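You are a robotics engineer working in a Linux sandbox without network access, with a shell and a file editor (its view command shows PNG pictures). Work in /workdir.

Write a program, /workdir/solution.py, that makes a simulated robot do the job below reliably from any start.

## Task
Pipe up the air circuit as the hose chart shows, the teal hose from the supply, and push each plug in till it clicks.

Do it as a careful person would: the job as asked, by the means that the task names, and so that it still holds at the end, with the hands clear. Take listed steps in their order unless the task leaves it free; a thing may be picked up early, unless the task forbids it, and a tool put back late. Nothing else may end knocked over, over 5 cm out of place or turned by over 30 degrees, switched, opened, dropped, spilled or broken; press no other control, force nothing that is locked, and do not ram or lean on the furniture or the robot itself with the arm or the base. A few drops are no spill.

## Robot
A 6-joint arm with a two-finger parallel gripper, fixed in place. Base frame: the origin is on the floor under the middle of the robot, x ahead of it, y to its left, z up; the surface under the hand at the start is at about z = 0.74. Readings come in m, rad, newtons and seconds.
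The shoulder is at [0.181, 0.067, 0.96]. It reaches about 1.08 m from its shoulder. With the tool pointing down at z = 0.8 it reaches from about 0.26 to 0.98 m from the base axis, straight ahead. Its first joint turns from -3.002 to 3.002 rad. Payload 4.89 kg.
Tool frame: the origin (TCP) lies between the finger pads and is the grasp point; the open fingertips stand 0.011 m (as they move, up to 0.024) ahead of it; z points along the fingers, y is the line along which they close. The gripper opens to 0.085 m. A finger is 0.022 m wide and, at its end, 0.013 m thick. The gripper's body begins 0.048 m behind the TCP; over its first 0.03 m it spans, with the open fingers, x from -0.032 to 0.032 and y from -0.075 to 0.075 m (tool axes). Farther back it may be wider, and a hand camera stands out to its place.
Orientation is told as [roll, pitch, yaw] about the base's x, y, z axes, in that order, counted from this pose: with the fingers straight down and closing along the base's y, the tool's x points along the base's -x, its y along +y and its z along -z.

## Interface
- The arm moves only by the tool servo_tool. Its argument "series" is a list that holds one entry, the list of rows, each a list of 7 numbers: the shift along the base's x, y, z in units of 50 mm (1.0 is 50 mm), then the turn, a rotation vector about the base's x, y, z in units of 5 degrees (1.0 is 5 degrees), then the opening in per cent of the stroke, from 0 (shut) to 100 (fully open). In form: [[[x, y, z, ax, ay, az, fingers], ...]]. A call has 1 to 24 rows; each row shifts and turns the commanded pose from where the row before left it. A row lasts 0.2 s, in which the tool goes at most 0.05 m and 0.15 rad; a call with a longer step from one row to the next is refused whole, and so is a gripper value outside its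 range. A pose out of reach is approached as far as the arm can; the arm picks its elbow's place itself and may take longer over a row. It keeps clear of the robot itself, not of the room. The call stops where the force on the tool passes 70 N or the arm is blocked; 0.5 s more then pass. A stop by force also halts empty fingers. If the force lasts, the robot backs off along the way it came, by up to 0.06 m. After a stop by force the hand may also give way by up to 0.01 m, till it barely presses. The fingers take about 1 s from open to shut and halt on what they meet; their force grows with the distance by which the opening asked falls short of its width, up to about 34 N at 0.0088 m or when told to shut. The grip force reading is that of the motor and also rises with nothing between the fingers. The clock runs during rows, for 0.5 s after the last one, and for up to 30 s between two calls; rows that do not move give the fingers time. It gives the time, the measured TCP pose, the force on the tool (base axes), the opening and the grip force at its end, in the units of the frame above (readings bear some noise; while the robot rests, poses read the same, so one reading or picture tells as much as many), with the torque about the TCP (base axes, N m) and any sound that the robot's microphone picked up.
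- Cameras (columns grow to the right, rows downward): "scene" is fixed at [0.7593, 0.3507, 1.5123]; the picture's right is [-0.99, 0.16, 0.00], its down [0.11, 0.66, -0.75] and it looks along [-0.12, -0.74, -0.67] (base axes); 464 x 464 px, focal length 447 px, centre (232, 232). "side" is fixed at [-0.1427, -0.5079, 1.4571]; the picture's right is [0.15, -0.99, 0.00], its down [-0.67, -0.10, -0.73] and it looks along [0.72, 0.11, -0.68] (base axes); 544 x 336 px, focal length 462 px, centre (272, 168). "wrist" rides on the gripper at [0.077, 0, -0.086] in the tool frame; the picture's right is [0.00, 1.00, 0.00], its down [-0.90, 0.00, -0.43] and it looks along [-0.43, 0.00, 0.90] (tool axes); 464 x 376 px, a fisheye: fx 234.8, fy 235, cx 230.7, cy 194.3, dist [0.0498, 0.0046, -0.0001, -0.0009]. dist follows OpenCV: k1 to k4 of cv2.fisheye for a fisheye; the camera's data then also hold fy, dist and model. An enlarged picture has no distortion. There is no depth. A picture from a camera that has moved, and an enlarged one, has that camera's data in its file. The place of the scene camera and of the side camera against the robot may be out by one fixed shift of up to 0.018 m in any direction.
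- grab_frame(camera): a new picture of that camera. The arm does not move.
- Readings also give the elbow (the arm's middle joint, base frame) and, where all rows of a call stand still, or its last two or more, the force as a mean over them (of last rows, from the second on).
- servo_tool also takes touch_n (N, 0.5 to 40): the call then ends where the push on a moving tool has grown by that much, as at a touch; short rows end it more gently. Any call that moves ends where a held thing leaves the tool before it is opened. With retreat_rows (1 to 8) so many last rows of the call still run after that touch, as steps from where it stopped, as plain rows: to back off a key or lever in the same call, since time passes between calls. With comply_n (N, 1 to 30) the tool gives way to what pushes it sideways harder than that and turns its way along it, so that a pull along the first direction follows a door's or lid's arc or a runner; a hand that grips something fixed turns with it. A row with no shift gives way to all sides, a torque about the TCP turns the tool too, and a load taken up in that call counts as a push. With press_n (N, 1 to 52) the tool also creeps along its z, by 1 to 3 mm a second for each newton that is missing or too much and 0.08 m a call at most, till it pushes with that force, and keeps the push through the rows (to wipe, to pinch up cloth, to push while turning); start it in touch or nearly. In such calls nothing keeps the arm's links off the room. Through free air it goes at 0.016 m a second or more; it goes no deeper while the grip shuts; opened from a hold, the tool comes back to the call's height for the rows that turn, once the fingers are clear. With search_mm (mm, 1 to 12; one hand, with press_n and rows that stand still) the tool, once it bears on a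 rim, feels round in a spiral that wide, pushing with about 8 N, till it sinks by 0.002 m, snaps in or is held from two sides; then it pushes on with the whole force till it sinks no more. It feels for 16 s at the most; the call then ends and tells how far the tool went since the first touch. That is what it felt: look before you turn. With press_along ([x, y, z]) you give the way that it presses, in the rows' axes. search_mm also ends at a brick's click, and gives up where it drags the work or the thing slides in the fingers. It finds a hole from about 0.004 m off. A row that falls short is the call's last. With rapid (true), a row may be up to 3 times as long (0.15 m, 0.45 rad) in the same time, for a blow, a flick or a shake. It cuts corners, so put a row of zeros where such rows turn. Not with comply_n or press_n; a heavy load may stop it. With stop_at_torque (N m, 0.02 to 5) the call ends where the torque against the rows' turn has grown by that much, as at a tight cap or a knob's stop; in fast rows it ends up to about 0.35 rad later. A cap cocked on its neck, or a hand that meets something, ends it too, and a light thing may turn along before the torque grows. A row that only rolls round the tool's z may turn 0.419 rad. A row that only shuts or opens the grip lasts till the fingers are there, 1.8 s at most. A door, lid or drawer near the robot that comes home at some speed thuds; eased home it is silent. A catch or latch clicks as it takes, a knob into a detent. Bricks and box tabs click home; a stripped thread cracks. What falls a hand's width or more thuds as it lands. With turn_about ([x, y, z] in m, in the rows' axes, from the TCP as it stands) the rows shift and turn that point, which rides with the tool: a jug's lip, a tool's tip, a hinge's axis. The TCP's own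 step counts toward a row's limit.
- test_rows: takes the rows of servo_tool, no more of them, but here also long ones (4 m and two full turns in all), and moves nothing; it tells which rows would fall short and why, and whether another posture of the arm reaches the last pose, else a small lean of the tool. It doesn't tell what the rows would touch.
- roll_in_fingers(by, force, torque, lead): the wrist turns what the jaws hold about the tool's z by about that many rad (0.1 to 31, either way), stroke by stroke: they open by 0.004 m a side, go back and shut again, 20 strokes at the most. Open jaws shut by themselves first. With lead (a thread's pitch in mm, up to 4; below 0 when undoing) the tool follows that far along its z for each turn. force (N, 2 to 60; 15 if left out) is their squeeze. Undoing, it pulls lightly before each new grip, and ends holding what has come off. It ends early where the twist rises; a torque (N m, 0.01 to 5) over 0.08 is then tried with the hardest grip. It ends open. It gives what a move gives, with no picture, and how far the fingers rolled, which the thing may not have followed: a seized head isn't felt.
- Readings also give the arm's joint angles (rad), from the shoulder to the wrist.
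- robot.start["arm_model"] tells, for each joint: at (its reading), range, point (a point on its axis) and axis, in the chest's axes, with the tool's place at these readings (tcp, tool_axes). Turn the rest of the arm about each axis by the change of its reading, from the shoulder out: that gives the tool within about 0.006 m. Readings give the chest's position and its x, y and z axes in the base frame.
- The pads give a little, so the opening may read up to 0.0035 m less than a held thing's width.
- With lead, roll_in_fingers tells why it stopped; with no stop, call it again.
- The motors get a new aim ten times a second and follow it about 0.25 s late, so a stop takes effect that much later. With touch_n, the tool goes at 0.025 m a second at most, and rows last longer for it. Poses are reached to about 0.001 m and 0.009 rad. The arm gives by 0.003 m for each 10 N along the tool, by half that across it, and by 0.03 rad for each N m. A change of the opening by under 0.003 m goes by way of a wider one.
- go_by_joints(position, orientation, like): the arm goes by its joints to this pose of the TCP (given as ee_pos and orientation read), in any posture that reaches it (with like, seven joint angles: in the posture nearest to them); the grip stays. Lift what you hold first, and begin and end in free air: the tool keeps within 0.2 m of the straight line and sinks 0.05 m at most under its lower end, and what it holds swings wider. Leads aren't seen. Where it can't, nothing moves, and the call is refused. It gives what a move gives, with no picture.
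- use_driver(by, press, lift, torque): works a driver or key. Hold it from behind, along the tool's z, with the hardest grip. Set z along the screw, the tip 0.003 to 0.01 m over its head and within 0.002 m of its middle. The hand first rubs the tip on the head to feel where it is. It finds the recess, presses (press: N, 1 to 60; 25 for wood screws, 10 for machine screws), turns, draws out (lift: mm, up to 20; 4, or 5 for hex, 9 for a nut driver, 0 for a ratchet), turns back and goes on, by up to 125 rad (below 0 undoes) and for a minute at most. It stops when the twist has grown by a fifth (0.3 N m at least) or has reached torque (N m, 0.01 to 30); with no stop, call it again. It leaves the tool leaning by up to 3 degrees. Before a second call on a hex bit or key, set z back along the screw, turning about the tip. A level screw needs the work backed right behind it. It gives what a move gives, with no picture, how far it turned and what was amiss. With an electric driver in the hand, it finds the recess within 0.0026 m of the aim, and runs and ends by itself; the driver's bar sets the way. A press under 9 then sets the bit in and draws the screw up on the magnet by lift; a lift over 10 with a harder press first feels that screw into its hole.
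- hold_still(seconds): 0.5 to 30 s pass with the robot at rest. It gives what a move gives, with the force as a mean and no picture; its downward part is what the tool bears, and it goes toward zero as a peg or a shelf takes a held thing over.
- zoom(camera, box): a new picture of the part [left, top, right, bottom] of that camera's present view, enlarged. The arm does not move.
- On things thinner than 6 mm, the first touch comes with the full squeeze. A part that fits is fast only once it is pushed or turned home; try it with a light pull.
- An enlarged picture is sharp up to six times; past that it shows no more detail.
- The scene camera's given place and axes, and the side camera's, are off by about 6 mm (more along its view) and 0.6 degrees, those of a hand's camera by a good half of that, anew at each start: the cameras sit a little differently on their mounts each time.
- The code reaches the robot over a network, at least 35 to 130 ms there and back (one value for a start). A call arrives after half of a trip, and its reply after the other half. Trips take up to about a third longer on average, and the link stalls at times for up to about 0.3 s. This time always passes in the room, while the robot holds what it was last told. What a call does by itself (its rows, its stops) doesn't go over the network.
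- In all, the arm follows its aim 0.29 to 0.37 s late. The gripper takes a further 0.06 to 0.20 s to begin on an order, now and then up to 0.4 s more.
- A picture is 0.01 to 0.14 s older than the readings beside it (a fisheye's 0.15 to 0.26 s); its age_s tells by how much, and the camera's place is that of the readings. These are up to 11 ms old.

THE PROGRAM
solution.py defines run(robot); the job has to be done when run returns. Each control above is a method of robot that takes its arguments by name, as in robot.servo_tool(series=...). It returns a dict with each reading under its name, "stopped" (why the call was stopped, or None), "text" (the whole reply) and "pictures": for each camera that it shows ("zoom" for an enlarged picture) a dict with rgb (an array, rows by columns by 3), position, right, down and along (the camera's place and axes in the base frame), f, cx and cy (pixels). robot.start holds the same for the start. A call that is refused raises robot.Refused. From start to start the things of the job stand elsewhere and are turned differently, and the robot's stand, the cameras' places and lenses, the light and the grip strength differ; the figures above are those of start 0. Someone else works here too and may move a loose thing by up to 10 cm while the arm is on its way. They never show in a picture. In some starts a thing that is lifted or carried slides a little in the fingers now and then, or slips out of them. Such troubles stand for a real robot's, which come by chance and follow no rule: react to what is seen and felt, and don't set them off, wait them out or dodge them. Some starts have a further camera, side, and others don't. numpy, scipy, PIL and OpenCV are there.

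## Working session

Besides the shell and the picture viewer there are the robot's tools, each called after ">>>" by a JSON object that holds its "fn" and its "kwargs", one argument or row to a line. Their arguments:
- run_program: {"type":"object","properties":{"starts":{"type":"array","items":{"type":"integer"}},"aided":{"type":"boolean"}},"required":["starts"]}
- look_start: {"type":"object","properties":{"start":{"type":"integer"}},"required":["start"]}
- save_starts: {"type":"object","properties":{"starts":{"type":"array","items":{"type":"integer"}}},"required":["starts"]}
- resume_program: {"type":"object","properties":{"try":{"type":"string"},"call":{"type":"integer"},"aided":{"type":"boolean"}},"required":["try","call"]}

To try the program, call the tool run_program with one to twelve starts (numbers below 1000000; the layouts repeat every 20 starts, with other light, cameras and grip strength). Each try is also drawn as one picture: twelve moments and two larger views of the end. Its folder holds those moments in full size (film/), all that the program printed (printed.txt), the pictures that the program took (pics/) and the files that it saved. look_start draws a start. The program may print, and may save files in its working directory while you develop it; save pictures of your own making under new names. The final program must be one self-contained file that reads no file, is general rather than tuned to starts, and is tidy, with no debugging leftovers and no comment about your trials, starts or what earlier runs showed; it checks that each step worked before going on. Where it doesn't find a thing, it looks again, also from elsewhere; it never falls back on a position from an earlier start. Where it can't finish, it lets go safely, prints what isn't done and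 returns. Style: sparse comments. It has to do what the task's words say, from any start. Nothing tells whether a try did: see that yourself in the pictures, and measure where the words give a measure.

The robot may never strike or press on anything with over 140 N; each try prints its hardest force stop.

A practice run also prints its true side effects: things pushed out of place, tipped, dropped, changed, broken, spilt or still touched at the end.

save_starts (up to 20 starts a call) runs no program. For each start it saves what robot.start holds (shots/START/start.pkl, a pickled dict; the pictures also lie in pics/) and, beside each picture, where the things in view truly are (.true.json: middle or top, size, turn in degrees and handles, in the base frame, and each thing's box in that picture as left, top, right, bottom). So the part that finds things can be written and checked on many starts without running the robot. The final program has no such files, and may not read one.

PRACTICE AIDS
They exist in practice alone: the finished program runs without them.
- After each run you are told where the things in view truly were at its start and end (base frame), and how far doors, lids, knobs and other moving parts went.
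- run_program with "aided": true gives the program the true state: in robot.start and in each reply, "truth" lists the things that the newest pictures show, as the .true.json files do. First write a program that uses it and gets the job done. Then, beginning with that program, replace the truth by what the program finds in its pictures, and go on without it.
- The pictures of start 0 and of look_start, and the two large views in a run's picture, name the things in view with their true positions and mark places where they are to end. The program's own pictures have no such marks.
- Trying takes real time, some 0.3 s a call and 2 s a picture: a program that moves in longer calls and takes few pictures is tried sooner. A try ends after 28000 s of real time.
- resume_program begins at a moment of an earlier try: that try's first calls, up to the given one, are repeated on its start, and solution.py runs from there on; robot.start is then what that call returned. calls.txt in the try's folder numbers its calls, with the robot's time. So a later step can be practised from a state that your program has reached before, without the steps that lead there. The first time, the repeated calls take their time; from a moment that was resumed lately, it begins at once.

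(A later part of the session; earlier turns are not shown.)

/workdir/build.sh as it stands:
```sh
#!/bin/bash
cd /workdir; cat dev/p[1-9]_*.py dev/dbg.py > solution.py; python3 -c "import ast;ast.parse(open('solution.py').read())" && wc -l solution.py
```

```bash
cd /workdir && ./build.sh && wc -l solution.py dev/p*.py && cat dev/p8_work.py
```

```text
2079 solution.py
  2079 solution.py
   326 dev/p1_core.py
   119 dev/p2_board.py
   269 dev/p3_plugs.py
   166 dev/p4_space.py
    98 dev/p5_chart.py
   298 dev/p6_plan.py
   284 dev/p7_job.py
   423 dev/p8_work.py
     2 dev/probe1.py
    33 dev/probe2.py
  4097 total


# ---------------------------------------------------------------- the job

class Fitter(Scout):
    """Takes the hoses and plugs them in."""

    def __init__(self, robot):
        super().__init__(robot)
        self.taken_at = self.landed = self.lost_at = None
        self.swing, self.tried, self.failures, self.moves = [], [], collections.Counter(), 0

    def take(self, plug, wrist, held):
        """Closes the fingers on a plug after a last look at it from close by."""
        arm = self.arm
        p, R = holding_pose(plug, wrist, held)
        self.face(p, R, OPEN)
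        view = self.picture(plug.centre, 0.04)
        better = self.resting(refine_plug([*plug.views, view], plug))
        fit = match_plug([view], better.centre[None], better.way[None], plug.colour, 1.5)[0, 0]
        say("take", plug, better, fit)
        if fit < 0.45 or norm(better.centre - plug.centre) > 0.008:
            raise Trouble("the plug is no longer where it was")
        p, R = holding_pose(better, wrist, held)
        self.reach_in(p, R, self.plan.way_in(p, R, better))
        self.close_on(better)
        self.taken_at = arm.p, arm.R
        return better

    def pinch(self, piece, wrist, held):
        """Closes the fingers on a piece of hose."""
        arm = self.arm
        p, R = holding_pose(piece, wrist, held)
        self.face(p, R, PINCH)
        view, shifts = self.picture(piece.centre, 0.04), np.outer(np.linspace(-0.014, 0.014, 57), R[:, 1])
        stretch = piece.centre + np.outer(np.linspace(-0.008, 0.008, 9), piece.way) + shifts[:, None]
        cover = ndimage.uniform_filter1d(sample(view.maps, view.project(stretch), HOSE_CHANNELS[self.plan.link[2]][0]).mean(1), 13)
        best = np.argmax(cover - 15 * norm(shifts))
        say("pinch", cover[best], shifts[best] @ R[:, 1])
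        if cover[best] < 0.4:
            raise Trouble("the hose is not where it was seen")
        self.reach_in(p + shifts[best], R, -R[:, 2])
        self.held = held
        arm.set_opening(0)
        if not 0.002 < arm.width < 0.013:
            raise Trouble("the fingers missed the hose")

    def face(self, p, R, opening):
        if abs(self.arm.opening - opening) > 0.001:
            self.arm.set_opening(opening)
        self.travel(p - 0.045 * R[:, 2], R, rest=3)

    def reach_in(self, p, R, way):
        arm = self.arm
        say("way in", way @ R)
        if way @ R[:, 2] > -0.99:
            self.travel(p + 0.035 * way, R, room=0.008, rest=0, step=0.015)
        arm.move(p + 0.012 * way, R, step=0.012, rest=0)
        arm.trim(p + 0.012 * way, R, 0.0012, 1)
        if not arm.move(p, R, step=0.004, rest=0, touch_n=5) and norm(arm.p - p) > 0.002 and norm(arm.force) < 2:
            arm.move(p, R, step=0.002, rest=0, touch_n=5)
        if norm(arm.p - p) > 0.004:
            raise Trouble("the fingers met something on their way in")

    def close_on(self, plug):
        arm = self.arm
        centre, way = (plug.centre - arm.p) @ arm.R, plug.way @ arm.R
        self.held = Plug(centre * [1, 0, 1], unit(way * [1, 0, 1]), plug.colour)
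        arm.set_opening(0)
        self.check_grip()

    def check_grip(self):
        if not 0.013 < self.arm.width < 0.0175:
            raise Trouble("the fingers do not hold a plug")

    def look_in_hand(self):
        """Measures the plug between the pads. True if it has slid."""
        self.check_grip()
        seen = refine_held(self.picture(self.held_plug().centre, 0.04), self.held)
        say("in hand", self.held, seen, 1000 * shoulder_room(seen))
        if seen.score < 1.0:
            raise Trouble("the plug sits askew in the fingers")
        slid, self.held = norm(seen.tip - self.held.tip) > 0.0045, seen
        return slid

    def back_off(self):
        """Opens the fingers and draws them away by the freest of a few short ways."""
        arm = self.arm
        if arm.opening < OPEN:
            arm.set_opening(OPEN)
        self.held = None
        leans = (0 * UP, 0.5 * UP, *(0.4 * heading(a) for a in AZIMUTHS[::9]))
        ways = np.array([length * unit(lean - arm.R[:, 2]) for length in (0.05, 0.035, 0.02) for lean in leans])
        gaps = [self.space.gaps(arm.p + np.outer([0.3, 0.6, 1], way), np.array([arm.R] * 3), arm.opening, ("target",), least_margin=0).min() for way in ways]
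        arm.move(arm.p + ways[np.argmax(np.minimum(gaps, 0.003) + 0.3 * norm(ways).round(3))], arm.R, step=0.015, rest=0)

    def lay_down(self, p, R):
        self.travel(p + 0.04 * UP, R, balls([self.held.centre, self.held.tip], PLUG_RADIUS), step=0.025, swing=0.09)
        self.arm.move(p, R, step=0.005, rest=0, touch_n=3)

    def put_back(self):
        """Takes the hose back to where it came from. If only the hose is pinched, its plug hangs lower."""
        arm = self.arm
        spare = (0.008 if arm.width > 0.013 else 0.04) * UP
        if not self.swing:
            return self.lay_down(self.taken_at[0] + spare, self.taken_at[1])
        back = [(p + spare, R) for p, R in self.swing[int(np.argmin([norm(flat(p - arm.p)) for p, _ in self.swing]))::-1]]
        self.go(arm.kin.between(arm.p, arm.R, *back[0], step=0.01) + back[1:], touch_n=5)
        if arm.width > 0.013:
            arm.move(self.taken_at[0] + 2 * spare, self.taken_at[1], step=0.005, rest=0, touch_n=3)

    def let_go(self):
        """After a mishap: puts back what is still in the hand and notes where to look for it."""
        if self.held:
            if self.arm.width > 0.002 and self.taken_at:
                with contextlib.suppress(Trouble):
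                    self.put_back()
            else:
                self.landed = None
            self.lost_at = self.arm.p
        self.taken_at, self.swing = None, []
        if self.held or self.arm.stopped:
            self.back_off()

    def push_home(self, name, az, other=None):
        arm = self.arm
        seat = self.plan.seat(name, self.held.colour)
        still, inside = [(np.zeros(3), np.zeros(3))], False
        for shift in (0, 0, 0.003, -0.003, 0):
            arm.heard("snap", "click")
            if inside:
                arm.send(still * 8, press_n=24, press_along=[0, 0, -1])
            else:
                az = self.line_up(name, az, other, shift)
                arm.send(still * 3, press_n=22, press_along=[0, 0, -1], search_mm=4)
            say("pushed", 1000 * (self.held_plug().tip - seat.tip) @ frame(UP, heading(az)), arm.force, arm.sounds)
            if arm.heard("snap", "click"):
                self.seated[name], self.taken_at, self.swing = seat, None, []
                return self.back_off()
            arm.move(arm.p + 0.002 * UP, step=0.002, rest=2)
            self.look_in_hand()
            miss = self.held_plug().tip - seat.tip
            inside = not inside and norm(flat(miss)) < 0.004 and miss[2] < 0.0105
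            if not inside:
                arm.move(arm.p + (0.026 - miss[2]) * UP, step=0.005, rest=0)
            elif shoulder_room(self.held) < 0.0005:
                self.grip_higher(Plug(seat.centre + miss[2] * UP, -UP, seat.colour), az)
        raise Trouble("the plug did not click into %s" % name)

    def line_up(self, name, az, other, shift):
        """Brings the held plug over the socket and lets its tip down into the mouth. Gives the wrist's azimuth."""
        arm, seat = self.arm, self.plan.seat(name)
        for _ in range(4):
            self.check_grip()
            gaps = self.plan.insertions(name, self.held, other)
            choice = np.minimum(gaps, 0.003) - 0.005 * np.abs(wrapped(AZIMUTHS - az))
            if choice.max() < -0.002 or gaps[choice.argmax()] < -0.001:
                raise Trouble("the socket cannot be reached with this grip")
            az = AZIMUTHS[choice.argmax()]
            p, R = holding_pose(seat, heading(az), self.held)
            self.go(arm.kin.between(arm.aim_p, arm.aim_R, p + 0.024 * UP, R, step=0.012), 3)
            if not self.look_in_hand():
                break
        p, R = holding_pose(seat, heading(az), self.held)
        arm.trim(p + shift * heading(az) + 0.017 * UP, R)
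        arm.move(p + shift * heading(az) + 0.006 * UP, R, step=0.002, rest=0, touch_n=6)
        say("entry", 1000 * (arm.p - p) @ frame(UP, heading(az)), arm.force)
        self.check_grip()
        return az

    def grip_higher(self, plug, az):
        """Lets a plug stand in the socket's mouth and takes it anew, so that the pads clear the collar."""
        slant = np.clip(np.arctan2(self.held.way[0], self.held.way[2]), SLANTS[0], SLANTS[-1])
        self.arm.set_opening(OPEN)
        self.arm.move(*holding_pose(plug, heading(az), in_hand(slant, 0.009)), step=0.003, touch_n=5)
        self.close_on(plug)

    def tries_at(self, place):
        """A cost for going again where taking a plug has failed."""
        return 0.01 * sum(norm(place - tried) < 0.015 for tried in self.tried)

    def rated_grips(self, plug):
        """The ways to take a loose plug for plugging in. Poor ones count only once laying the hose anew has not helped."""
        self.note_loose(plug, (0, 0.003, 0.004)[min(int(self.moves), 2)])
        others = [p.hose for p in self.loose if p is not plug and p is not plug.mate]
        tangle = 0.01 * any(norm(plug.hose[:, None] - hose).min() < 0.01 for hose in others)
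        hang, options = hang_of(plug), []
        awkward = 0.3 * max(0.035 - hang.centre[0], 0) + 0.01 * crowding(plug)
        tangle += self.tries_at(plug.centre) + 0.08 * max(1.22 - plug.score, 0)
        for rating, wrist, held in self.plan.grips(plug, SLANTS[2:4] if crowding(plug) else SLANTS):
            rating += self.plan.first_place(held, plug.bend(wrist), hang)[0] - awkward
            if rating > (-0.5 if self.moves >= 1 else 0.007):
                options.append((rating - tangle + self.whim(0.002), plug, wrist, held))
        say("rated", plug, 1000 * hang.centre[::2], oddness(hang), max([o[0] for o in options], default=-1.0))
        return options

    def loose_plugs(self, colour):
        """The loose plugs of a colour. Looks where one was lost, and all round if none is known."""
        def known():
            return [p for p in self.loose if p.colour == colour]
        if self.lost_at is not None:
            place, before = self.lost_at, len(known())
            self.scan(place)
            self.lost_at = None
            if len(known()) < before + 2 and self.board.off_plate(place) < 0.12:
                self.search_round(place)
        searches = [(self.scan, zone) for zone in ZONES[:3]] + [(self.search_round, (u, -0.03)) for u in (-0.12, 0.12)]
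        for search, zone in searches + [(self.scan, zone) for zone in ZONES[3:]]:
            if known():
                break
            with contextlib.suppress(Trouble):
                search(self.board.place([*zone, 0]))
        if not known():
            raise Trouble("no loose %s hose was found" % colour)
        return known()

    def first_end(self, link):
        arm, plan = self.arm, self.plan
        plugs = self.loose_plugs(link[2])
        options = [option for plug in plugs for option in self.rated_grips(plug)]
        if not options or self.setbacks % 4 == 3:
            return self.move_hose(min(plugs, key=lambda p: norm(flat(p.centre)) + self.whim(0.05)))
        plug = max(options, key=lambda o: o[0])[1]
        self.tried.append(plug.centre)
        with self.watching(plug):
            plug = self.locate(plug)
            options = self.rated_grips(plug)
            if not options:
                return self.move_hose(plug)
            rating, _, wrist, held = max(options, key=lambda o: o[0])
            bend, hang = plug.bend(wrist), hang_of(plug)
            say("chose", rating, plug, held, np.degrees(bend))
            self.take(plug, wrist, held)
        self.forget(plug)
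        self.go(arm.kin.between(arm.p, arm.R, arm.p + 0.04 * UP, arm.R, step=0.012), 0)
        self.travel(*plan.turning_place(plug, self.held, hanging_load(self.held, bend, hang)), rest=4, swing=0.09)
        self.look_in_hand()
        bend, hang = self.hanging_mate(bend, hang)
        _, name, az = plan.first_place(self.held, bend, hang)
        if name is None:
            raise Trouble("the socket cannot be reached with this grip")
        say("first", name, np.degrees(wrapped(azimuth(self.board.front) - az)), np.degrees(bend))
        p, R = holding_pose(plan.seat(name), heading(az), self.held)
        # A mate that hangs close is kept on its side of the socket by coming in low from there.
        aside = np.clip(3 * (0.042 - hang.centre[0]), 0, 0.04) * heading(az + bend)
        if self.space.gaps((p + aside + 0.024 * UP)[None], R[None], SHUT)[0] < 0.002:
            aside = 0 * aside
        self.travel(p + aside + 0.075 * UP, R, hanging_load(self.held, bend, hang), rest=3, step=0.028, swing=0.1)
        if aside.any():
            self.go(arm.kin.between(arm.aim_p, R, p + aside + 0.024 * UP, R, step=0.012), 0)
        self.push_home(name, az)
        self.moves, self.tried, self.landed = 0, [], plan.landing(name, az + bend, hang)
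        self.note_link(link)
        self.space.things["own hose"] = np.vstack([plug_balls(self.landed), balls(self.landed.hose, 0.008)])

    @contextlib.contextmanager
    def watching(self, plug):
        """If taking a loose plug fails, its hose has to be looked for again."""
        try:
            yield
        except Trouble:
            self.lost_at = plug.hose.mean(0)
            self.loose = [p for p in self.loose if norm(p.hose.mean(0) - self.lost_at) > 0.03 or p.colour != plug.colour]
            raise

    def holds_on(self, plug):
        """The ways to pick a loose hose up at or near this plug, best first."""
        self.note_loose(plug)
        holds = [(r + 0.008, plug, wrist, held) for along in (FULL, FORWARD) for r, wrist, held in self.plan.grips(plug, CARRY_SLANTS[2 * (along > 0):], along=along)]
        self.note_loose()
        holds += [(r - 0.01 * crowding(plug), *hold) for r, *hold in self.plan.pinches(plug.hose[:32], clearly_seen(plug.views, plug.hose, plug.colour))]
        return sorted(((r + self.whim(0.002), *hold) for r, *hold in holds), key=lambda hold: -hold[0])

    def move_hose(self, plug):
        """Lays a hose that cannot be taken for plugging in at a better place, with its plugs apart."""
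        arm, middle = self.arm, plug.hose.mean(0)
        self.moves += 0.5
        with self.watching(plug):
            self.search_round(middle, 0.14)
            ends = [p for p in self.loose if p.colour == plug.colour and norm(p.hose.mean(0) - middle) < 0.05]
            options = [(holds, end) for end in ends for holds in [self.holds_on(end)] if holds]
            if not options:
                raise Trouble("the hose is out of reach")
            holds, plug = max(options, key=lambda o: o[0][0][0])
            everything = self.loose
            self.forget(plug)
            (rating, part, wrist, held), (p, R), aside = self.plan.spot_for(plug, holds[:8], self.table)
            self.loose = everything
            self.note_loose(plug if part is plug else None)
            say("stage", rating, plug, part, held, 1000 * self.board.local(p))
            (self.take if part is plug else self.pinch)(part, wrist, held)
        self.forget(plug)
        self.taken_at, high = (arm.p, arm.R), self.board.table + 0.17
        self.go(arm.kin.between(arm.p, arm.R, at_height(arm.p, max(high, arm.p[2] + 0.05)), arm.R, step=0.012), 0, touch_n=8)
        self.travel(at_height(p + aside, high), R, balls(np.outer([-0.06, -0.1], UP) @ arm.R, 0.03), step=0.025, swing=0.09)
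        self.lost_at = p
        self.go(arm.kin.between(arm.aim_p, R, p + aside + 0.012 * UP, R, step=0.015) + arm.kin.between(p + aside + 0.012 * UP, R, p + 0.012 * UP, R, step=0.01), 0)
        arm.move(p, R, step=0.005, rest=0, touch_n=3)
        self.taken_at, self.moves = None, self.moves + 0.5
        self.back_off()

    def lead_out(self, anchor, plug, line, views):
        """Pinches the hose of a plug that cannot be taken, and stands that plug elsewhere. The line runs from the anchor."""
        arm, plan, things = self.arm, self.plan, self.space.things
        tip = plug.tip if plug else at_height(line[-1], plan.floor_under(line[-1]))
        things["target"], things["own hose"] = balls([], 0), hose_balls(plug) if plug else balls(line, HOSE_RADIUS)
        pinches = plan.pinches(line[:24:-1], clearly_seen(views, line, anchor.colour)[::-1])
        hold, steps, down = plan.lead(anchor, tip, line, [(r + self.whim(0.001), *hold) for r, *hold in pinches])
        say("lead", hold[0], hold[2], hold[1] @ self.board.axes, 1000 * steps[-1][0] @ self.board.axes, down)
        self.pinch(*hold)
        poses = [(arm.p + shift, R) for shift, R in steps]
        self.go(arm.kin.between(arm.p, arm.R, *poses[0], step=0.003), 0, touch_n=4)
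        self.go(poses[1:], 0, touch_n=5)
        arm.move(arm.aim_p + down, step=0.005, rest=0, touch_n=3)
        self.back_off()

    def onward_grips(self, plug, name, other):
        """The rated ways to take the free plug of a hose so that it can be led to its socket."""
        plan, things, options = self.plan, self.space.things, []
        things["target"] = np.vstack([plug_balls(plug), balls(plug.hose[:3], HOSE_RADIUS)])
        for give, alongs in ((0, (FULL, HIGH)), (STRAND_GIVE, (FULL, HIGH)), (0, (HIGHEST,))):
            things["own hose"] = balls(plug.hose[3:], HOSE_RADIUS - give)
            grips = [(r - self.tries_at(plug.centre + 0.03 * wrist), wrist, held) for along in alongs for r, wrist, held in plan.grips(plug, along=along)]
            for rating, wrist, held in sorted(grips, key=lambda grip: -grip[0]):
                if len(options) < 40:
                    options += [(rating + 0.7 * onward + self.whim(0.002), wrist, held) for onward, _, _ in plan.swings(plug, wrist, held, name, other)]
            say("onward", give, len(options))
            if options:
                break
        return options

    def second_end(self, link, name, other):
        arm, plan, things = self.arm, self.plan, self.space.things
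        anchor, guess, self.landed, self.lost_at = self.seated[other], self.landed, None, None
        if guess is None:
            things["own hose"] = balls(anchor.tail + np.outer(np.arange(0, 0.1, 0.02), UP), 0.04)
        plug, line, views = self.free_end(anchor, guess)
        options = plug and self.setbacks % 4 < 3 and self.onward_grips(plug, name, other)
        if not options:
            return self.lead_out(anchor, plug, line, views)
        rating, wrist, held = max(options, key=lambda o: o[0])
        say("regrip", rating, len(options), np.degrees(wrapped(azimuth(self.board.front) - azimuth(wrist))), held)
        self.landed = plug
        self.tried.append(plug.centre + 0.03 * wrist)
        plug = self.take(plug, wrist, held)
        self.tried.pop()
        things["target"] = things["own hose"] = balls([], 0)
        ways = plan.swings(plug, wrist, self.held, name, other) or plan.swings(plug, wrist, held, name, other)
        if not ways:
            raise Trouble("no way to the second socket")
        rating, az, poses = max(ways, key=lambda w: w[0])
        say("second", name, rating, np.degrees(wrapped(azimuth(self.board.front) - az)), len(poses))
        self.go(arm.kin.between(arm.p, arm.R, arm.p + 0.015 * UP, arm.R, step=0.008), 0)
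        self.travel(*poses[0], balls([self.held.centre, self.held.tip], PLUG_RADIUS), 0.006, 0, step=0.015, swing=0.09)
        self.swing = poses
        self.go(poses[1:], 0, touch_n=10)
        self.push_home(name, az, other)
        self.tried, self.landed = [], None
        self.note_link(link)

    def open_links(self):
        return [link for link in self.links if not set(link[:2]) <= set(self.seated)]

    def set_aside(self, link):
        """An unfinished hose becomes one of the things in the way."""
        things, self.landed = self.space.things, None
        if link in self.open_links() and "own hose" in things:
            things["link " + link[0]] = np.vstack([things.get("link " + link[0], balls([], 0)), things.pop("own hose"), things["target"]])

    def step(self):
        """Does the next thing. True once all plugs are home and have been checked."""
        if not self.links:
            self.survey()
        if self.arm.heard("pop") or not self.open_links():
            self.inspect()
            if not self.open_links():
                return True
        link = min(self.open_links(), key=lambda k: (self.failures[k] // 8, not set(k[:2]) & set(self.seated)))
        if link != self.plan.link:
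            self.set_aside(self.plan.link)
        self.plan.begin(link)
        if link[0] in self.seated:
            self.second_end(link, link[1], link[0])
        elif link[1] in self.seated:
            self.second_end(link, link[0], link[1])
        else:
            self.first_end(link)
        return False

    def pipe_up(self):
        for _ in range(60):
            before = len(self.seated)
            try:
                if self.step():
                    return True
            except (Trouble, self.arm.robot.Refused) as trouble:
                print("Setback:", trouble)
                self.failures[self.plan and self.plan.link] += 1
                self.let_go()
            self.setbacks = 0 if len(self.seated) > before else self.setbacks + 1
            if self.setbacks > MOST_SETBACKS:
                break
        return False

    def withdraw(self):
        if self.space:
            with contextlib.suppress(Trouble):
                self.travel(at_height(self.arm.p + 0.05 * self.board.front, max(self.arm.p[2], self.board.origin[2] + 0.25)), self.arm.R)


MOST_SETBACKS = 10


def run(robot):
    fitter = Fitter(robot)
    done = fitter.pipe_up()
    fitter.withdraw()
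    if done:
        print("All hoses are plugged in as the chart shows.")
    elif not fitter.links:
        print("Not done: the board or its chart could not be made out.")
    for a, b, colour in fitter.open_links():
        print("Not done: the %s hose from %s to %s." % (colour, a, b))
```

```bash
cd /workdir && cat dev/p6_plan.py dev/p4_space.py
```

```text
# ---------------------------------------------------------------- planning

OPEN, SHUT, PINCH = 0.024, 0.015, 0.016
SLANTS = np.radians([32, 40, 48, 58, 68])
CARRY_SLANTS = np.radians([48, 68, 80, 91, 105, 120, 135])
FULL, HIGH, HIGHEST, FORWARD = 0.0, -0.009, -0.012, 0.009
AZIMUTHS = np.radians(np.arange(0, 360, 10))
ENOUGH = 0.012
SPREAD, STRAND_GIVE = 0.07, 0.008


def upright(centre):
    return Plug(centre, -UP)


def hanging(shape):
    """The mate of a plug held upright at the origin. The hose has these angles from the vertical when it bears no weight."""
    count = round(HOSE_LENGTH / HOSE_STEP)
    rest = np.interp(np.minimum(np.arange(count + 4) / (count - 1), 1), np.linspace(0, 1, len(shape)), shape)
    weight, angles = np.r_[np.full(count, 0.0095), 0, 0, 0, 0.475], rest.copy()
    for _ in range(200):
        x = HOSE_STEP * np.r_[0, np.cumsum(np.sin(angles))]
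        moment = np.cumsum((weight * x[1:])[::-1])[::-1] - np.cumsum(weight[::-1])[::-1] * x[:-1]
        angles += 0.1 * (rest + np.cumsum(moment * (np.arange(count + 4) < count)) - angles)
    ahead = np.column_stack([np.sin(angles), 0 * angles, np.cos(angles)])
    line = TAIL * UP + HOSE_STEP * np.cumsum(ahead[:count], 0)
    return Plug(line[-1] + TAIL * ahead[-1], ahead[-1], hose=line[::-1])


PLAIN_HANG = hanging(np.pi * ramp(np.linspace(0, 1, 50), 0.335, 0.665))


def oddness(hang):
    return min(norm(hang.hose - PLAIN_HANG.hose).max() / 0.06, 1)


def hang_of(plug):
    """How a loose hose would hang from this plug, going by the shape that it lies in."""
    if len(plug.hose) * HOSE_STEP < 0.9 * HOSE_LENGTH:
        return PLAIN_HANG
    ahead = np.diff(plug.hose, axis=0)
    hang = hanging(ndimage.gaussian_filter1d(np.unwrap(np.arctan2(ahead @ plug.side(), -ahead @ plug.way)), 1))
    return hang if oddness(hang) > 0.3 else PLAIN_HANG


def leaves_pad(point, way):
    return min((PAD_END - point[2]) / way[2], (PAD_HALF - point[0]) / way[0])


def in_hand(slant, depth, along=FULL):
    """A plug in the tool frame, its axis that deep behind the pads' outer corner and the pads that much nearer its tip.
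    In the grips for plugging in, its shoulder stands clear of the pads."""
    way, wrist = np.array([np.sin(slant), 0, np.cos(slant)]), np.array([np.cos(slant), 0, -np.sin(slant)])
    corner = np.sign(way[2])
    through = np.array([-PAD_HALF * corner, 0, PAD_END]) + depth * wrist
    if slant > SLANTS[-1] + 0.01:
        return Plug(through + (corner * np.clip(depth * abs(np.tan(slant)) / 2, 0, PAD_HALF) - along) * way, way)
    return Plug(through + (leaves_pad(through, way) - 0.0055 - along) * way, way)


def shoulder_room(held):
    """How far the plug's shoulder stands out of the pads where they would meet a socket's collar."""
    across = np.cross([0, 1, 0], held.way)
    return BODY - max(leaves_pad(held.centre + a * across, held.way) for a in (-0.005, 0, 0.005))


def holding_pose(plug, wrist, held):
    """Tool pose that has the held plug at this plug's place, with the wrist on that side of it."""
    R = frame(plug.way, wrist) @ frame(held.way, np.cross([0, 1, 0], held.way)).T
    return plug.centre - R @ held.centre, R


def hanging_load(held, bend, hang):
    """A hose that hangs from its held plug, as balls in the tool frame."""
    plug, mate = upright(np.zeros(3)), hang.turned(bend)
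    p, R = holding_pose(plug, heading(0), held)
    return balls((np.vstack([mate.hose[::4], mate.centre, mate.tip, plug.tip]) - p) @ R, 0.008)


def hose_balls(plug, give=0.0, hose_give=0.0):
    """A plug and its hose, less the distances by which the fingers may push them aside."""
    return np.vstack([plug_balls(plug) - [0, 0, 0, give], balls(plug.hose, HOSE_RADIUS - max(2 * give, hose_give))])


def crowding(plug):
    """How much a coil of its own hose crowds a lying plug, from 0 to 1 where it lies across the body."""
    return ramp(norm(flat(plug.hose[8:] - plug.centre)).min(initial=1), 0.022, 0.007)


class Planner:
    """Rates grips and approaches by their clearance in metres, less small costs."""

    def __init__(self, space):
        self.space, self.board = space, space.board
        self.carry_height = self.board.origin[2] + TIP + 0.014
        self.begin(None)

    def begin(self, link):
        self.link, self.known = link, {}

    def seat(self, name, colour=None):
        return Plug(self.board.sockets[name] + (BODY + 0.0005) * UP, -UP, colour)

    def floor_under(self, point):
        return self.board.table if self.board.off_plate(point) > 0 else self.board.origin[2] + PLATE[4]

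    def access(self, poses, without=(), opening=OPEN):
        """Clearance of the open hand at the poses and on its straight way there."""
        p, R = stacked(poses)
        gaps = self.space.gaps(np.vstack([p - back * R[:, :, 2] for back in (0, 0.02, 0.05)]), np.vstack([R] * 3), opening, without)
        return gaps.reshape(3, -1).min(0)

    def grips(self, plug, slants=SLANTS, depths=(0.0055, 0.007, 0.010), count=24, along=FULL, opening=OPEN):
        """The ways to take a plug, best first, as (rating, wrist side, plug in the hand)."""
        height = plug.centre[2] - self.board.table
        if height < PLUG_RADIUS + 0.001:
            count, depths = 1, (min(height - 0.0004, 0.007),)
        axes = frame(plug.way, UP + 1e-4 * self.board.front)
        wrists = [axes @ heading(a) for a in np.arange(count) * 2 * np.pi / count]
        options = [(w, in_hand(s, d, along), d - 0.012 * abs(s - 0.7) + min(along, 0)) for w in wrists if w[2] > -0.6 for s in slants for d in depths]
        poses = [holding_pose(plug, w, held) for w, held, _ in options]
        gaps = self.access(poses, ("target",), opening)
        fine = np.flatnonzero(gaps > 0.001)
        if len(fine):
            gaps[fine] *= self.space.gaps(*stacked([poses[k] for k in fine]), SHUT, ("target",)) > 0.001
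        rated = [(min(g, ENOUGH) + 0.5 * (firmness - 0.01), w, held) for g, (w, held, firmness) in zip(gaps, options) if g > 0.001]
        return sorted(rated, key=lambda grip: -grip[0])

    def way_in(self, p, R, plug):
        """Where to bring the open fingers in from. A lying plug is best met from ahead, so that no finger lands on its hose."""
        wrist = frame(plug.way, -R[:, 2])[:, 0]
        ways = np.array([-R[:, 2], wrist, unit(wrist + plug.way)])
        costs = [0.005, 0.004, 0] if abs(plug.way[2]) < 0.4 and plug.way @ R[:, 2] > 0 else [0, 0.002, 0.004]
        gaps = [self.space.gaps(p + np.outer([0.008, 0.013, 0.02, 0.035], way), np.array([R] * 4), OPEN, ("target",)).min() for way in ways]
        return ways[np.argmax(np.minimum(gaps, ENOUGH) - costs)]

    def pinches(self, line, usable):
        """The ways to pinch a hose, better near the start of its line, as (rating, piece of hose, wrist side, piece in the hand)."""
        options = []
        for k in [k for k in range(3, len(line) - 2, 2) if usable[k]]:
            point, way, slants = line[k - 1:k + 2].mean(0), unit(line[k - 2] - line[k + 2]), CARRY_SLANTS[1:6]
            if point[2] < self.board.table + PLUG_RADIUS + 0.001:
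                point, way, slants = at_height(point, self.board.table + HOSE_RADIUS), unit(flat(way)), CARRY_SLANTS[2:4]
            for piece in (Plug(point, way), Plug(point, -way)):
                options += [(rating + 0.006 * abs(held.way[0]) - 0.0004 * k, piece, wrist, held)
                            for rating, wrist, held in self.grips(piece, slants, (0.008,), 8, opening=PINCH)]
        return options

    def insertions(self, name, held, other=None):
        """Clearance at a socket for each azimuth of the wrist; the hose may already lead to another socket."""
        key = (name, other, *np.round(held.centre, 4), round(held.way[0], 2))
            seat = self.seat(name)
            with self.space.supposing(balls(arch(seat, self.seat(other))[8:], HOSE_RADIUS) if other else balls([], 0)):
                gaps = self.access([holding_pose(seat, heading(a), held) for a in AZIMUTHS], (name, "own hose", "target"))
            self.known[key] = np.minimum(gaps, ENOUGH)

    def landing(self, name, az, hang):
        """Where the free plug comes to stand when its mate is put into a socket."""
        plug = hang.turned(az, self.seat(name).centre)
        shift = max(0.034 - hang.centre[0], 0) * heading(az)
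        return plug.drawn_to(plug.centre + shift + max(self.floor_under(plug.tip + shift) + 0.003 - plug.tip[2], 0) * UP)

    def hose_gap(self, lines):
        """How far these lines keep from the finished hoses."""
        others = [name for name in self.space.things if not name.startswith("link")]
        return self.space.point_gaps(np.vstack(lines)[::2], others, floor=False).min() - HOSE_RADIUS

    def landing_ratings(self, first, second, hang):
        """For each azimuth round the first socket: how well a plug standing there can be fetched."""
        if (first, hang) in self.known:
            return self.known[first, hang]
        space, seat, ratings = self.space, self.seat(first), []
        for az in AZIMUTHS:
            plug = self.landing(first, az, hang)
            stem = np.array([plug.tail, plug.centre, plug.tip + 0.02 * UP, plug.centre + 0.02 * UP])
            rating = space.point_gaps(stem, ("target",), floor=False).min() - PLUG_RADIUS - 0.004
            stops = [upright(plug.centre + s * (self.seat(second).centre - plug.centre)) for s in (0.3, 0.6)]
            rating = min(rating, self.hose_gap([plug.hose] + [arch(seat, stop)[8:] for stop in stops]))
            if rating > 0:
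                with space.supposing(np.vstack([plug_balls(seat), balls(plug.hose[8:], HOSE_RADIUS - STRAND_GIVE * oddness(hang))])):
                    fetch = [grip[0] for along in (FULL, HIGH) for grip in self.grips(plug, SLANTS[:2], (0.01,), 12, along)]
                rating = min(rating, np.mean(sorted(fetch + [-0.01] * 3)[-3:]))
            ratings.append(rating)
        # An oddly bent hose lands less surely, which matters least at the open front of the board.
        unsure = 0.006 * oddness(hang) * (1.2 - (flat(seat.centre - self.board.middle) @ self.board.front > 0) * np.cos(AZIMUTHS - azimuth(self.board.front)))
        self.known[first, hang] = np.clip(ratings, -0.02, ENOUGH) - unsure
        return self.known[first, hang]

    def first_place(self, held, bend, hang):
        """Best (rating, socket, wrist azimuth) for a plug whose mate hangs at that angle from the wrist."""
        options = []
        for name, other in (self.link[:2], self.link[1::-1]):
            gaps, landings = self.insertions(name, held), self.landing_ratings(name, other, hang)
            spread = sum(np.interp(AZIMUTHS + bend + d, AZIMUTHS, landings, period=2 * np.pi) for d in (-0.2, 0, 0.2)) / 3
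            rating = np.minimum(gaps, spread + 0.004) + 0.3 * (gaps + spread) + 0.002 * np.cos(AZIMUTHS - azimuth(self.board.front))
            options += [(r, name, a) for r, a, g in zip(rating, AZIMUTHS, gaps) if g > 0.001]
        return max(options, default=(-1.0, None, None))

    def swings(self, plug, wrist, held, name, other):
        """Ways to lead a taken plug round its seated mate to the second socket: (rating, wrist azimuth, poses)."""
        anchor, goal = self.seat(other), self.seat(name)
        start, end = flat(plug.centre - anchor.centre), flat(goal.centre - anchor.centre)
        bend = (azimuth(-start) - azimuth(turn_between(plug.way, -UP) @ wrist)) % (2 * np.pi)
        bends = (azimuth(-end) - AZIMUTHS) % (2 * np.pi)
        gaps = self.insertions(name, held, other)
        ratings = gaps - 0.002 * (bends - bend) ** 2 + 0.002 * np.cos(AZIMUTHS - azimuth(self.board.front))
        ratings[(gaps < 0.001) | (np.cos(bends) > 0.5) | (np.cos(bend) > 0.6)] = -1
        load = balls([held.centre, held.tip], PLUG_RADIUS)
        short = wrapped(azimuth(end) - azimuth(start))
        ways = []
        for k, sweep in itertools.product(np.argsort(-ratings)[:5:2], (short, short - 2 * np.pi * np.sign(short))):
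            if ratings[k] > -1 and abs(sweep) < 4.6:
                s = np.r_[0, eased(int(4 + max(abs(sweep - bends[k] + bend) / 0.1, abs(sweep) * 5, norm(end - start) / 0.014)))]
                reach = norm(start) + s * (norm(end) - norm(start))
                reach = np.maximum(reach, np.minimum(0.065, reach + 0.1 * np.minimum(s, 1 - s)))
                round_by = azimuth(start) + s * sweep
                plugs = [upright(at_height(anchor.centre + r * heading(a), self.carry_height)) for r, a in zip(reach, round_by)]
                wrists = round_by + np.pi - bend - s * (bends[k] - bend)
                poses = [holding_pose(p, heading(a), held) for p, a in zip(plugs, wrists)]
                if self.space.is_smooth(*stacked(poses)):
                    gap = self.space.gaps(*stacked(poses), SHUT, ("own hose", "target"), load).min()
                    rub = self.hose_gap([arch(anchor, plug)[8:] for plug in plugs[::3]]) + 0.008
                    if gap > 0:
                        ways.append((ratings[k] + min(gap, 0.006) + 0.7 * min(rub, ENOUGH) - 0.001 * abs(sweep), AZIMUTHS[k], poses))
        return ways

    def turning_place(self, plug, held, load):
        """A pose near a plug on the table in which to hold it upright, its mate hanging free."""
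        inward = unit(flat(self.board.place((0, 0.1, 0)) - plug.centre))
        natural = azimuth(plug.way + 0.3 * self.board.front)
        options = [(4 * shift + 6 * rise + 0.3 * abs(wrapped(az - natural)),
                    holding_pose(upright(at_height(plug.centre + shift * inward, self.board.origin[2] + 0.1 + rise)), heading(az), held))
                   for shift in (0, 0.04, 0.08, 0.14) for rise in (0, 0.05, 0.12) for az in AZIMUTHS[::2]]
        p, R = stacked([pose for _, pose in options])
        cost = np.array([c for c, _ in options]) + 80 * np.maximum(0.025 - self.space.gaps(p, R, SHUT, load=load), 0)
        cost += 10 * np.maximum(0.15 - self.space.kin.solve(p, R)[2], 0)
        return options[cost.argmin()][1]

    def open_places(self, anchor, near):
        """Points on the plate or the table where the free plug of a hose would stand in the open, with their ratings."""
        places = [anchor.centre + reach * heading(az) for reach in (0.07, 0.1) for az in AZIMUTHS]
        places = np.array([at_height(place, self.floor_under(place)) for place in places])
        room = self.space.point_gaps(places + TIP * UP, ("own hose",), floor=False)
        rub = [self.hose_gap([arch(anchor, upright(place + TIP * UP))[8:]]) for place in places]
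        return places, np.minimum(room, 0.045) + np.minimum(rub, 0.01) + 0.1 * ((places - anchor.centre) @ self.board.front - norm(places - near))

    def lead(self, anchor, tip, line, pinches):
        """How to lead a plug round its seated mate into the open by its hose: the pinch, the hand's poses, and the way down."""
        places, ratings = self.open_places(anchor, tip)
        start, s = flat(tip - anchor.centre), np.r_[0, eased(20)]
        lift, options = max(self.board.origin[2] + 0.005 - tip[2], 0.01) * UP, []
        for rating, piece, wrist, held in sorted(pinches, key=lambda pinch: -pinch[0]):
            k = norm(line - piece.centre).argmin()
            onward = piece.centre + 0.035 * unit(line[k - 2] - line[k + 2]) + lift - anchor.tail - 0.035 * UP
            slack = HOSE_STEP * k - 0.08 - np.maximum(norm(onward), norm(onward + np.outer(norm(flat(places - anchor.centre)), unit(start)) - start))
            if len(options) < 600 and norm(flat(piece.centre - anchor.centre)) > 0.025:
                options += [(rating + 0.5 * r, piece, wrist, held, place) for r, place in zip(ratings[slack > 0], places[slack > 0])]
        for _, piece, wrist, held, place in sorted(options, key=lambda o: -o[0]):
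            p, R = holding_pose(piece, wrist, held)
            end = flat(place - anchor.centre)
            sweep, out = wrapped(azimuth(end) - azimuth(start)), norm(end) * unit(start) - start
            poses = [(anchor.centre + turn(UP * t * sweep) @ (p + lift + t * out - anchor.centre), turn(UP * t * sweep) @ R) for t in s]
            down = (place + 0.004 * UP - tip - lift) * UP
            load = balls([(tip - p) @ R, (tip + TIP * UP - p) @ R], PLUG_RADIUS)
            if 0.4 < abs(sweep) < 2.2 and self.space.is_smooth(*stacked(poses)) and self.space.gaps(*stacked(poses[2:]), SHUT, ("own hose",), load).min() > 0.002:
                if self.access([(poses[-1][0] + down, poses[-1][1])], ("own hose",))[0] > 0.003:
                    return (piece, wrist, held), [(q - p, T) for q, T in poses], down
        raise Trouble("the free end of the hose cannot be reached")

    def spot_for(self, plug, holds, table):
        """The nearest free place to lay a hose from which it can be taken well: the hold to use, and the hand's pose there.
        A hold is (rating, the plug or a piece of its hose, wrist side, that thing in the hand)."""
        shape = flat(np.vstack([plug.hose[::3], plug.tip, plug.mate.tip if plug.mate else plug.hose[-1]]) - plug.centre)
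        shape = np.vstack([shape + s * SPREAD * flat(plug.side()) for s in (0, 0.5, 1)])
        places = lattice(at_height(self.board.place((0, -0.05, 0)), self.board.table + PLUG_RADIUS), (0.6, 0.6, 0), 0.025)
        turns = np.radians(np.arange(-180, 180, 20))
        P = places[:, None, None] + np.array([shape @ turn(UP * a).T for a in turns])
        room = table.room_at(P).min(2)
        i, j = np.nonzero(room > 0.02)
        others = [name for name in self.space.things if name not in ("loose", "chart", "bulky")]
        free = self.space.point_gaps(P[i, j], others, floor=False).min(1, initial=1)
        costs = norm(flat(places[i] - plug.centre)) + 0.08 * np.abs(turns[j]) + 8 * np.maximum(0.045 - free, 0)
        costs += 2 * np.maximum(norm(flat(places[i])) - 0.75, 0) + 6 * np.maximum(0.055 - room[i, j], 0)
        for k in np.argsort(costs)[:600]:
            place, R = places[i[k]], turn(UP * turns[j[k]])
            if free[k] > 0.015 and sum(grip[0] > 0.005 for grip in self.grips(Plug(place, R @ unit(flat(plug.way))))) >= 3:
                for hold in holds:
                    _, part, _, held = hold
                    p, grasp = holding_pose(Plug(place + R @ flat(part.centre - plug.centre), R @ unit(flat(part.way))), UP, held)
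                    p[2] += max(self.board.table + 0.001 - (p + hand_corners(SHUT) @ grasp.T)[..., 2].min(), 0)
                    aside = SPREAD * R @ flat(plug.side())
                    if self.access([(p, grasp), (p + aside, grasp)]).min() > 0.002:
                        return hold, (p, grasp), aside
        raise Trouble("no free place for the hose")


# ---------------------------------------------------------------- free space

PARTS = [(-0.100, 0.065, -0.015, 0.015, -0.0135), (-0.028, -0.017, -0.030, -0.014, -0.022), (0.017, 0.028, -0.030, -0.014, -0.022),
         (0.042, 0.148, -0.105, -0.075, -0.014), (0.089, 0.101, -0.096, -0.084, -0.001), (-0.129, -0.101, -0.104, -0.076, -0.014),
         (-0.029, -0.001, -0.104, -0.076, -0.014), (-0.178, -0.029, -0.100, -0.080, -0.018), (0.118, 0.152, -0.017, 0.017, -0.014),
         (0.152, 0.172, -0.140, 0.005, -0.022)]
PAD_HALF, PAD_END = 0.011, 0.024
REAR = -0.5


def hand_boxes(opening):
    """The hand's +y half as boxes in the tool frame, the two finger boxes first."""
    h = 500 * opening
    boxes = [(-11, h, -14, 11, h + 6.5, 24), (-11, h, -20, 11, h + 13, 18), (-13, h + 4, -35, 13, h + 31, -18),
             (-19, h / 2, -85, 19, h + 20, -28), (-14, 35, -94, 14, 75, -35), (-32, 0, -100, 32, 42, -48),
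             (-54, 0, -120, -30, 17, -84), (-38, 0, -190, 38, 38, -100), (61, 0, -117, 99, 15, -79), (38, 0, -130, 70, 9, -100)]
    return np.array(boxes).reshape(-1, 2, 3) / 1000


def hand_corners(opening):
    return np.array([box_corners(*box) * [1, side, 1] for box in hand_boxes(opening) for side in (1, -1)])


@functools.lru_cache(maxsize=None)
def hand_field(opening):
    """Distance to the hand on a grid in the tool frame, and the grid's first corner and pitch."""
    low, pitch = np.array([-0.07, 0.0, -0.2], np.float32), 0.002
    P = low + np.float32(pitch) * np.moveaxis(np.indices((93, 46, 121), np.float32), 0, -1)
    return np.min([box_gap(P, *box) for box in np.float32(hand_boxes(opening))], 0), low, pitch


def shell(low, high, pitch):
    axes = [np.linspace(a, b, int(np.ceil((b - a) / pitch)) + 1) for a, b in zip(low, high)]
    P = np.stack(np.meshgrid(*axes), -1).reshape(-1, 3)
    return P[box_gap(P, low - np.array([0, 0, 1]), high) > -1e-6]


def balls(centres, radius):
    return np.column_stack([np.reshape(centres, (-1, 3)), np.full(len(centres), radius)])


def plug_balls(plug):
    return balls(plug.centre + np.outer([-0.014, -0.007, 0, 0.007, 0.013, 0.019], plug.way), PLUG_RADIUS)


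def arch(a, b):
    """Rough line of the hose between two plugs: a straight leg at each, and a round bend."""
    s = np.linspace(0, 1, 24)[:, None]
    lead = (a.tail - b.tail) @ (a.way + b.way) / 4

    def curve(leg):
        p, q = a.tail - max(leg + lead, 0) * a.way, b.tail - max(leg - lead, 0) * b.way
        k = 0.67 * max(norm(p - q), 0.05)
        bend = (1 - s) ** 3 * p + 3 * s * (1 - s) ** 2 * (p - k * a.way) + 3 * s * s * (1 - s) * (q - k * b.way) + s ** 3 * q
        return np.vstack([a.tail, bend, b.tail])
    line = min(map(curve, np.arange(-0.03, 0.13, 0.004)), key=lambda c: abs(norm(np.diff(c, axis=0)).sum() - HOSE_LENGTH))
    run = np.r_[0, np.cumsum(norm(np.diff(line, axis=0)))]
    return np.column_stack([np.interp(np.linspace(0, run[-1], 58), run, x) for x in line.T])


class Space:
    """The things in the room as balls, and how far the hand and the arm keep from them."""

    def __init__(self, kin, board):
        self.kin, self.board = kin, board
        plate = shell(np.array([PLATE[0], PLATE[2], PLATE[4]]), np.array(PLATE[1::2] + PLATE[4:]), 0.007)
        rim = plate[box_gap(plate[:, :2], PLATE[0:4:2], PLATE[1::2]) > -1e-6]
        parts = [shell(np.array([u0, v0, PLATE[4] + 0.007]), np.array([u1, v1, top]), 0.007) for u0, u1, v0, v1, top in PARTS]
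        collar = [0.0065 * heading(a) - 0.003 * UP for a in np.arange(12) * np.pi / 6]
        self.things = {name: np.vstack([balls([p - 0.007 * UP], 0.0095), balls(p + collar, 0.003)]) for name, p in board.sockets.items()}
        self.things["board"] = balls(board.place(np.vstack([rim, *parts])), 0.0005)
        self.things["stand"] = balls(at_height(kin.origin, 0) + np.outer(np.arange(0.6, 0.9, 0.08), UP), 0.16)

    @contextlib.contextmanager
    def supposing(self, more):
        self.things["supposed"] = more
        yield
        del self.things["supposed"]

    def cloud(self, without=()):
        return np.vstack([balls([], 0)] + [b for name, b in self.things.items() if name not in without])

    def height_over_floor(self, P):
        low, high = np.array([PLATE[0], PLATE[2], -1.0]), np.array(PLATE[1::2] + PLATE[4:])
        local = self.board.local(P)
        return np.minimum.reduce([P[..., 2] - self.board.table, box_gap(local, low, high), local[..., 1] - REAR])

    def point_gaps(self, P, without=(), floor=True):
        gaps = self.height_over_floor(P) if floor else np.ones(P.shape[:-1])
        cloud = self.cloud(without)
        for radius in np.unique(cloud[:, 3]):
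            tree = cKDTree(cloud[cloud[:, 3] == radius, :3], balanced_tree=False)
            gaps = np.minimum(gaps, tree.query(P, distance_upper_bound=0.12 + radius)[0] - radius)
        return gaps

    def gaps(self, p, R, opening, without=(), load=None, least_margin=0.04):
        """Least clearance at each tool pose, or -1 where the arm cannot take it."""
        _, joints, margin = self.kin.solve(p, R)
        gaps = np.full(len(p), -1.0)
        able = np.flatnonzero(margin > least_margin)
        if not len(able):
            return gaps
        p, R, joints = p[able], R[able], {k: v[able] for k, v in joints.items()}
        cloud = np.float32(self.cloud(without))
        cloud = cloud[box_gap(cloud[:, :3], p.min(0), p.max(0)) < 0.25 + cloud[:, 3]]
        field, low, pitch = hand_field(round(opening, 3))
        hand = np.empty(len(p))
        for k in range(len(p)):
            local = (cloud[:, :3] - np.float32(p[k])) @ np.float32(R[k])
            local[:, 1] = np.abs(local[:, 1])
            cell = np.rint((local - low) / pitch)
            near = np.clip(cell, 0, np.float32(field.shape) - 1)
            hand[k] = np.min(field[tuple(near.astype(int).T)] + pitch * np.abs(cell - near) @ np.float32([0.7] * 3) - cloud[:, 3], initial=1)
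        corners = self.height_over_floor(p[:, None, None] + np.einsum("nij,bcj->nbci", R, hand_corners(opening))).min(2)
        corners[:, :4] = 5 * corners[:, :4] + 0.008
        chain = [p - 0.19 * R[:, :, 2], joints["wrist2"], joints["wrist1"], joints["fore_end"]]
        chain += [joints["fore_end"] + s * (joints["elbow"] - joints["fore_end"]) for s in (0.2, 0.4, 0.6, 0.8, 1)]
        arm = self.point_gaps(np.stack(chain, 1), ("stand", *without)) - [0.045, 0.066, 0.066, 0.066, 0.05, 0.05, 0.06, 0.07, 0.085]
        gaps[able] = np.minimum.reduce([hand, corners.min(1), arm.min(1) - 0.005])
        if load is not None:
            carried = self.point_gaps(p[:, None] + load[:, :3] @ R.transpose(0, 2, 1), without) - load[:, 3]
            gaps[able] = np.minimum(gaps[able], carried.min(1))
        return gaps

    def sight_is_free(self, target, eyes, without=()):
        steps = np.r_[np.arange(0.012, 0.1, 0.005), np.arange(0.1, 0.2, 0.01)][:, None]
        return self.point_gaps(target + steps * unit(eyes - target)[:, None], without).min(1) > 0.001

    def is_smooth(self, p, R):
        q, _, margin = self.kin.solve(p, R)
        return np.abs(np.diff(q, axis=0)).max() < 0.45 and margin[1:].min() > min(0.03, margin[0] - 0.005)

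    def detours(self, p0, R0, p1, R1):
        yield []
        top, halfway = max(p0[2], p1[2]), turn(rotvec_to(R0, R1) / 2) @ R0
        for rise in (0.0, 0.03, 0.07, 0.12, 0.2):
            yield [(at_height((p0 + p1) / 2, top + rise), halfway)]
            for back in (0.0, 0.06):
                yield [(at_height(p0 - back * R0[:, 2], top + rise + back), R0), (at_height(p1 - back * R1[:, 2], top + rise + back), R1)]
        rng = np.random.default_rng(0)
        for spread in np.linspace(0.02, 0.14, 40):
            shifts = spread * (rng.normal(size=(3, 3)) + 0.7 * UP + 0.5 * self.board.front)
            out, middle, back = (p0 + shifts[0], R0), ((p0 + p1) / 2 + shifts[1], halfway), (p1 + shifts[2], R1)
            yield from ([middle], [out, back], [out, (at_height(middle[0], max(top, self.board.origin[2] + 0.2) + spread), R0), back])

    def route(self, p0, R0, p1, R1, opening, load=None, room=0.02, **pace):
        """Poses of a way that keeps clear of everything, and by how much it falls short of that."""
        ends = self.gaps(np.array([p0, p1]), np.array([R0, R1]), opening, load=load, least_margin=-1)
        far = np.abs(np.diff(self.kin.solve(np.array([p0, p1]), np.array([R0, R1]))[0], axis=0)).max() > 0.8
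        best = (-np.inf, None)
        for vias in self.detours(p0, R0, p1, R1):
            stops = [(p0, R0), *vias, (p1, R1)]
            for by_joints in (False, True)[:1 + far]:
                poses = [pose for a, b in zip(stops, stops[1:]) for pose in self.kin.between(*a, *b, by_joints, **pace)]
                p, R = (np.array(a) for a in zip((p0, R0), *poses))
                if not self.is_smooth(p, R):
                    continue
                p, R = np.vstack([p[1:], (p[1:] + p[:-1]) / 2]), np.vstack([R[1:], R[1:]])
                need = np.minimum(room, np.minimum(ends[0] + 0.15 * norm(p - p0), ends[1] + 0.15 * norm(p - p1))) - 0.002
                slack = np.min(self.gaps(p, R, opening, load=load, least_margin=-1) - need)
                if slack >= 0:
                    return poses, 0.0
                best = max(best, (slack, poses), key=lambda b: b[0])
        return best[1], -best[0]
```

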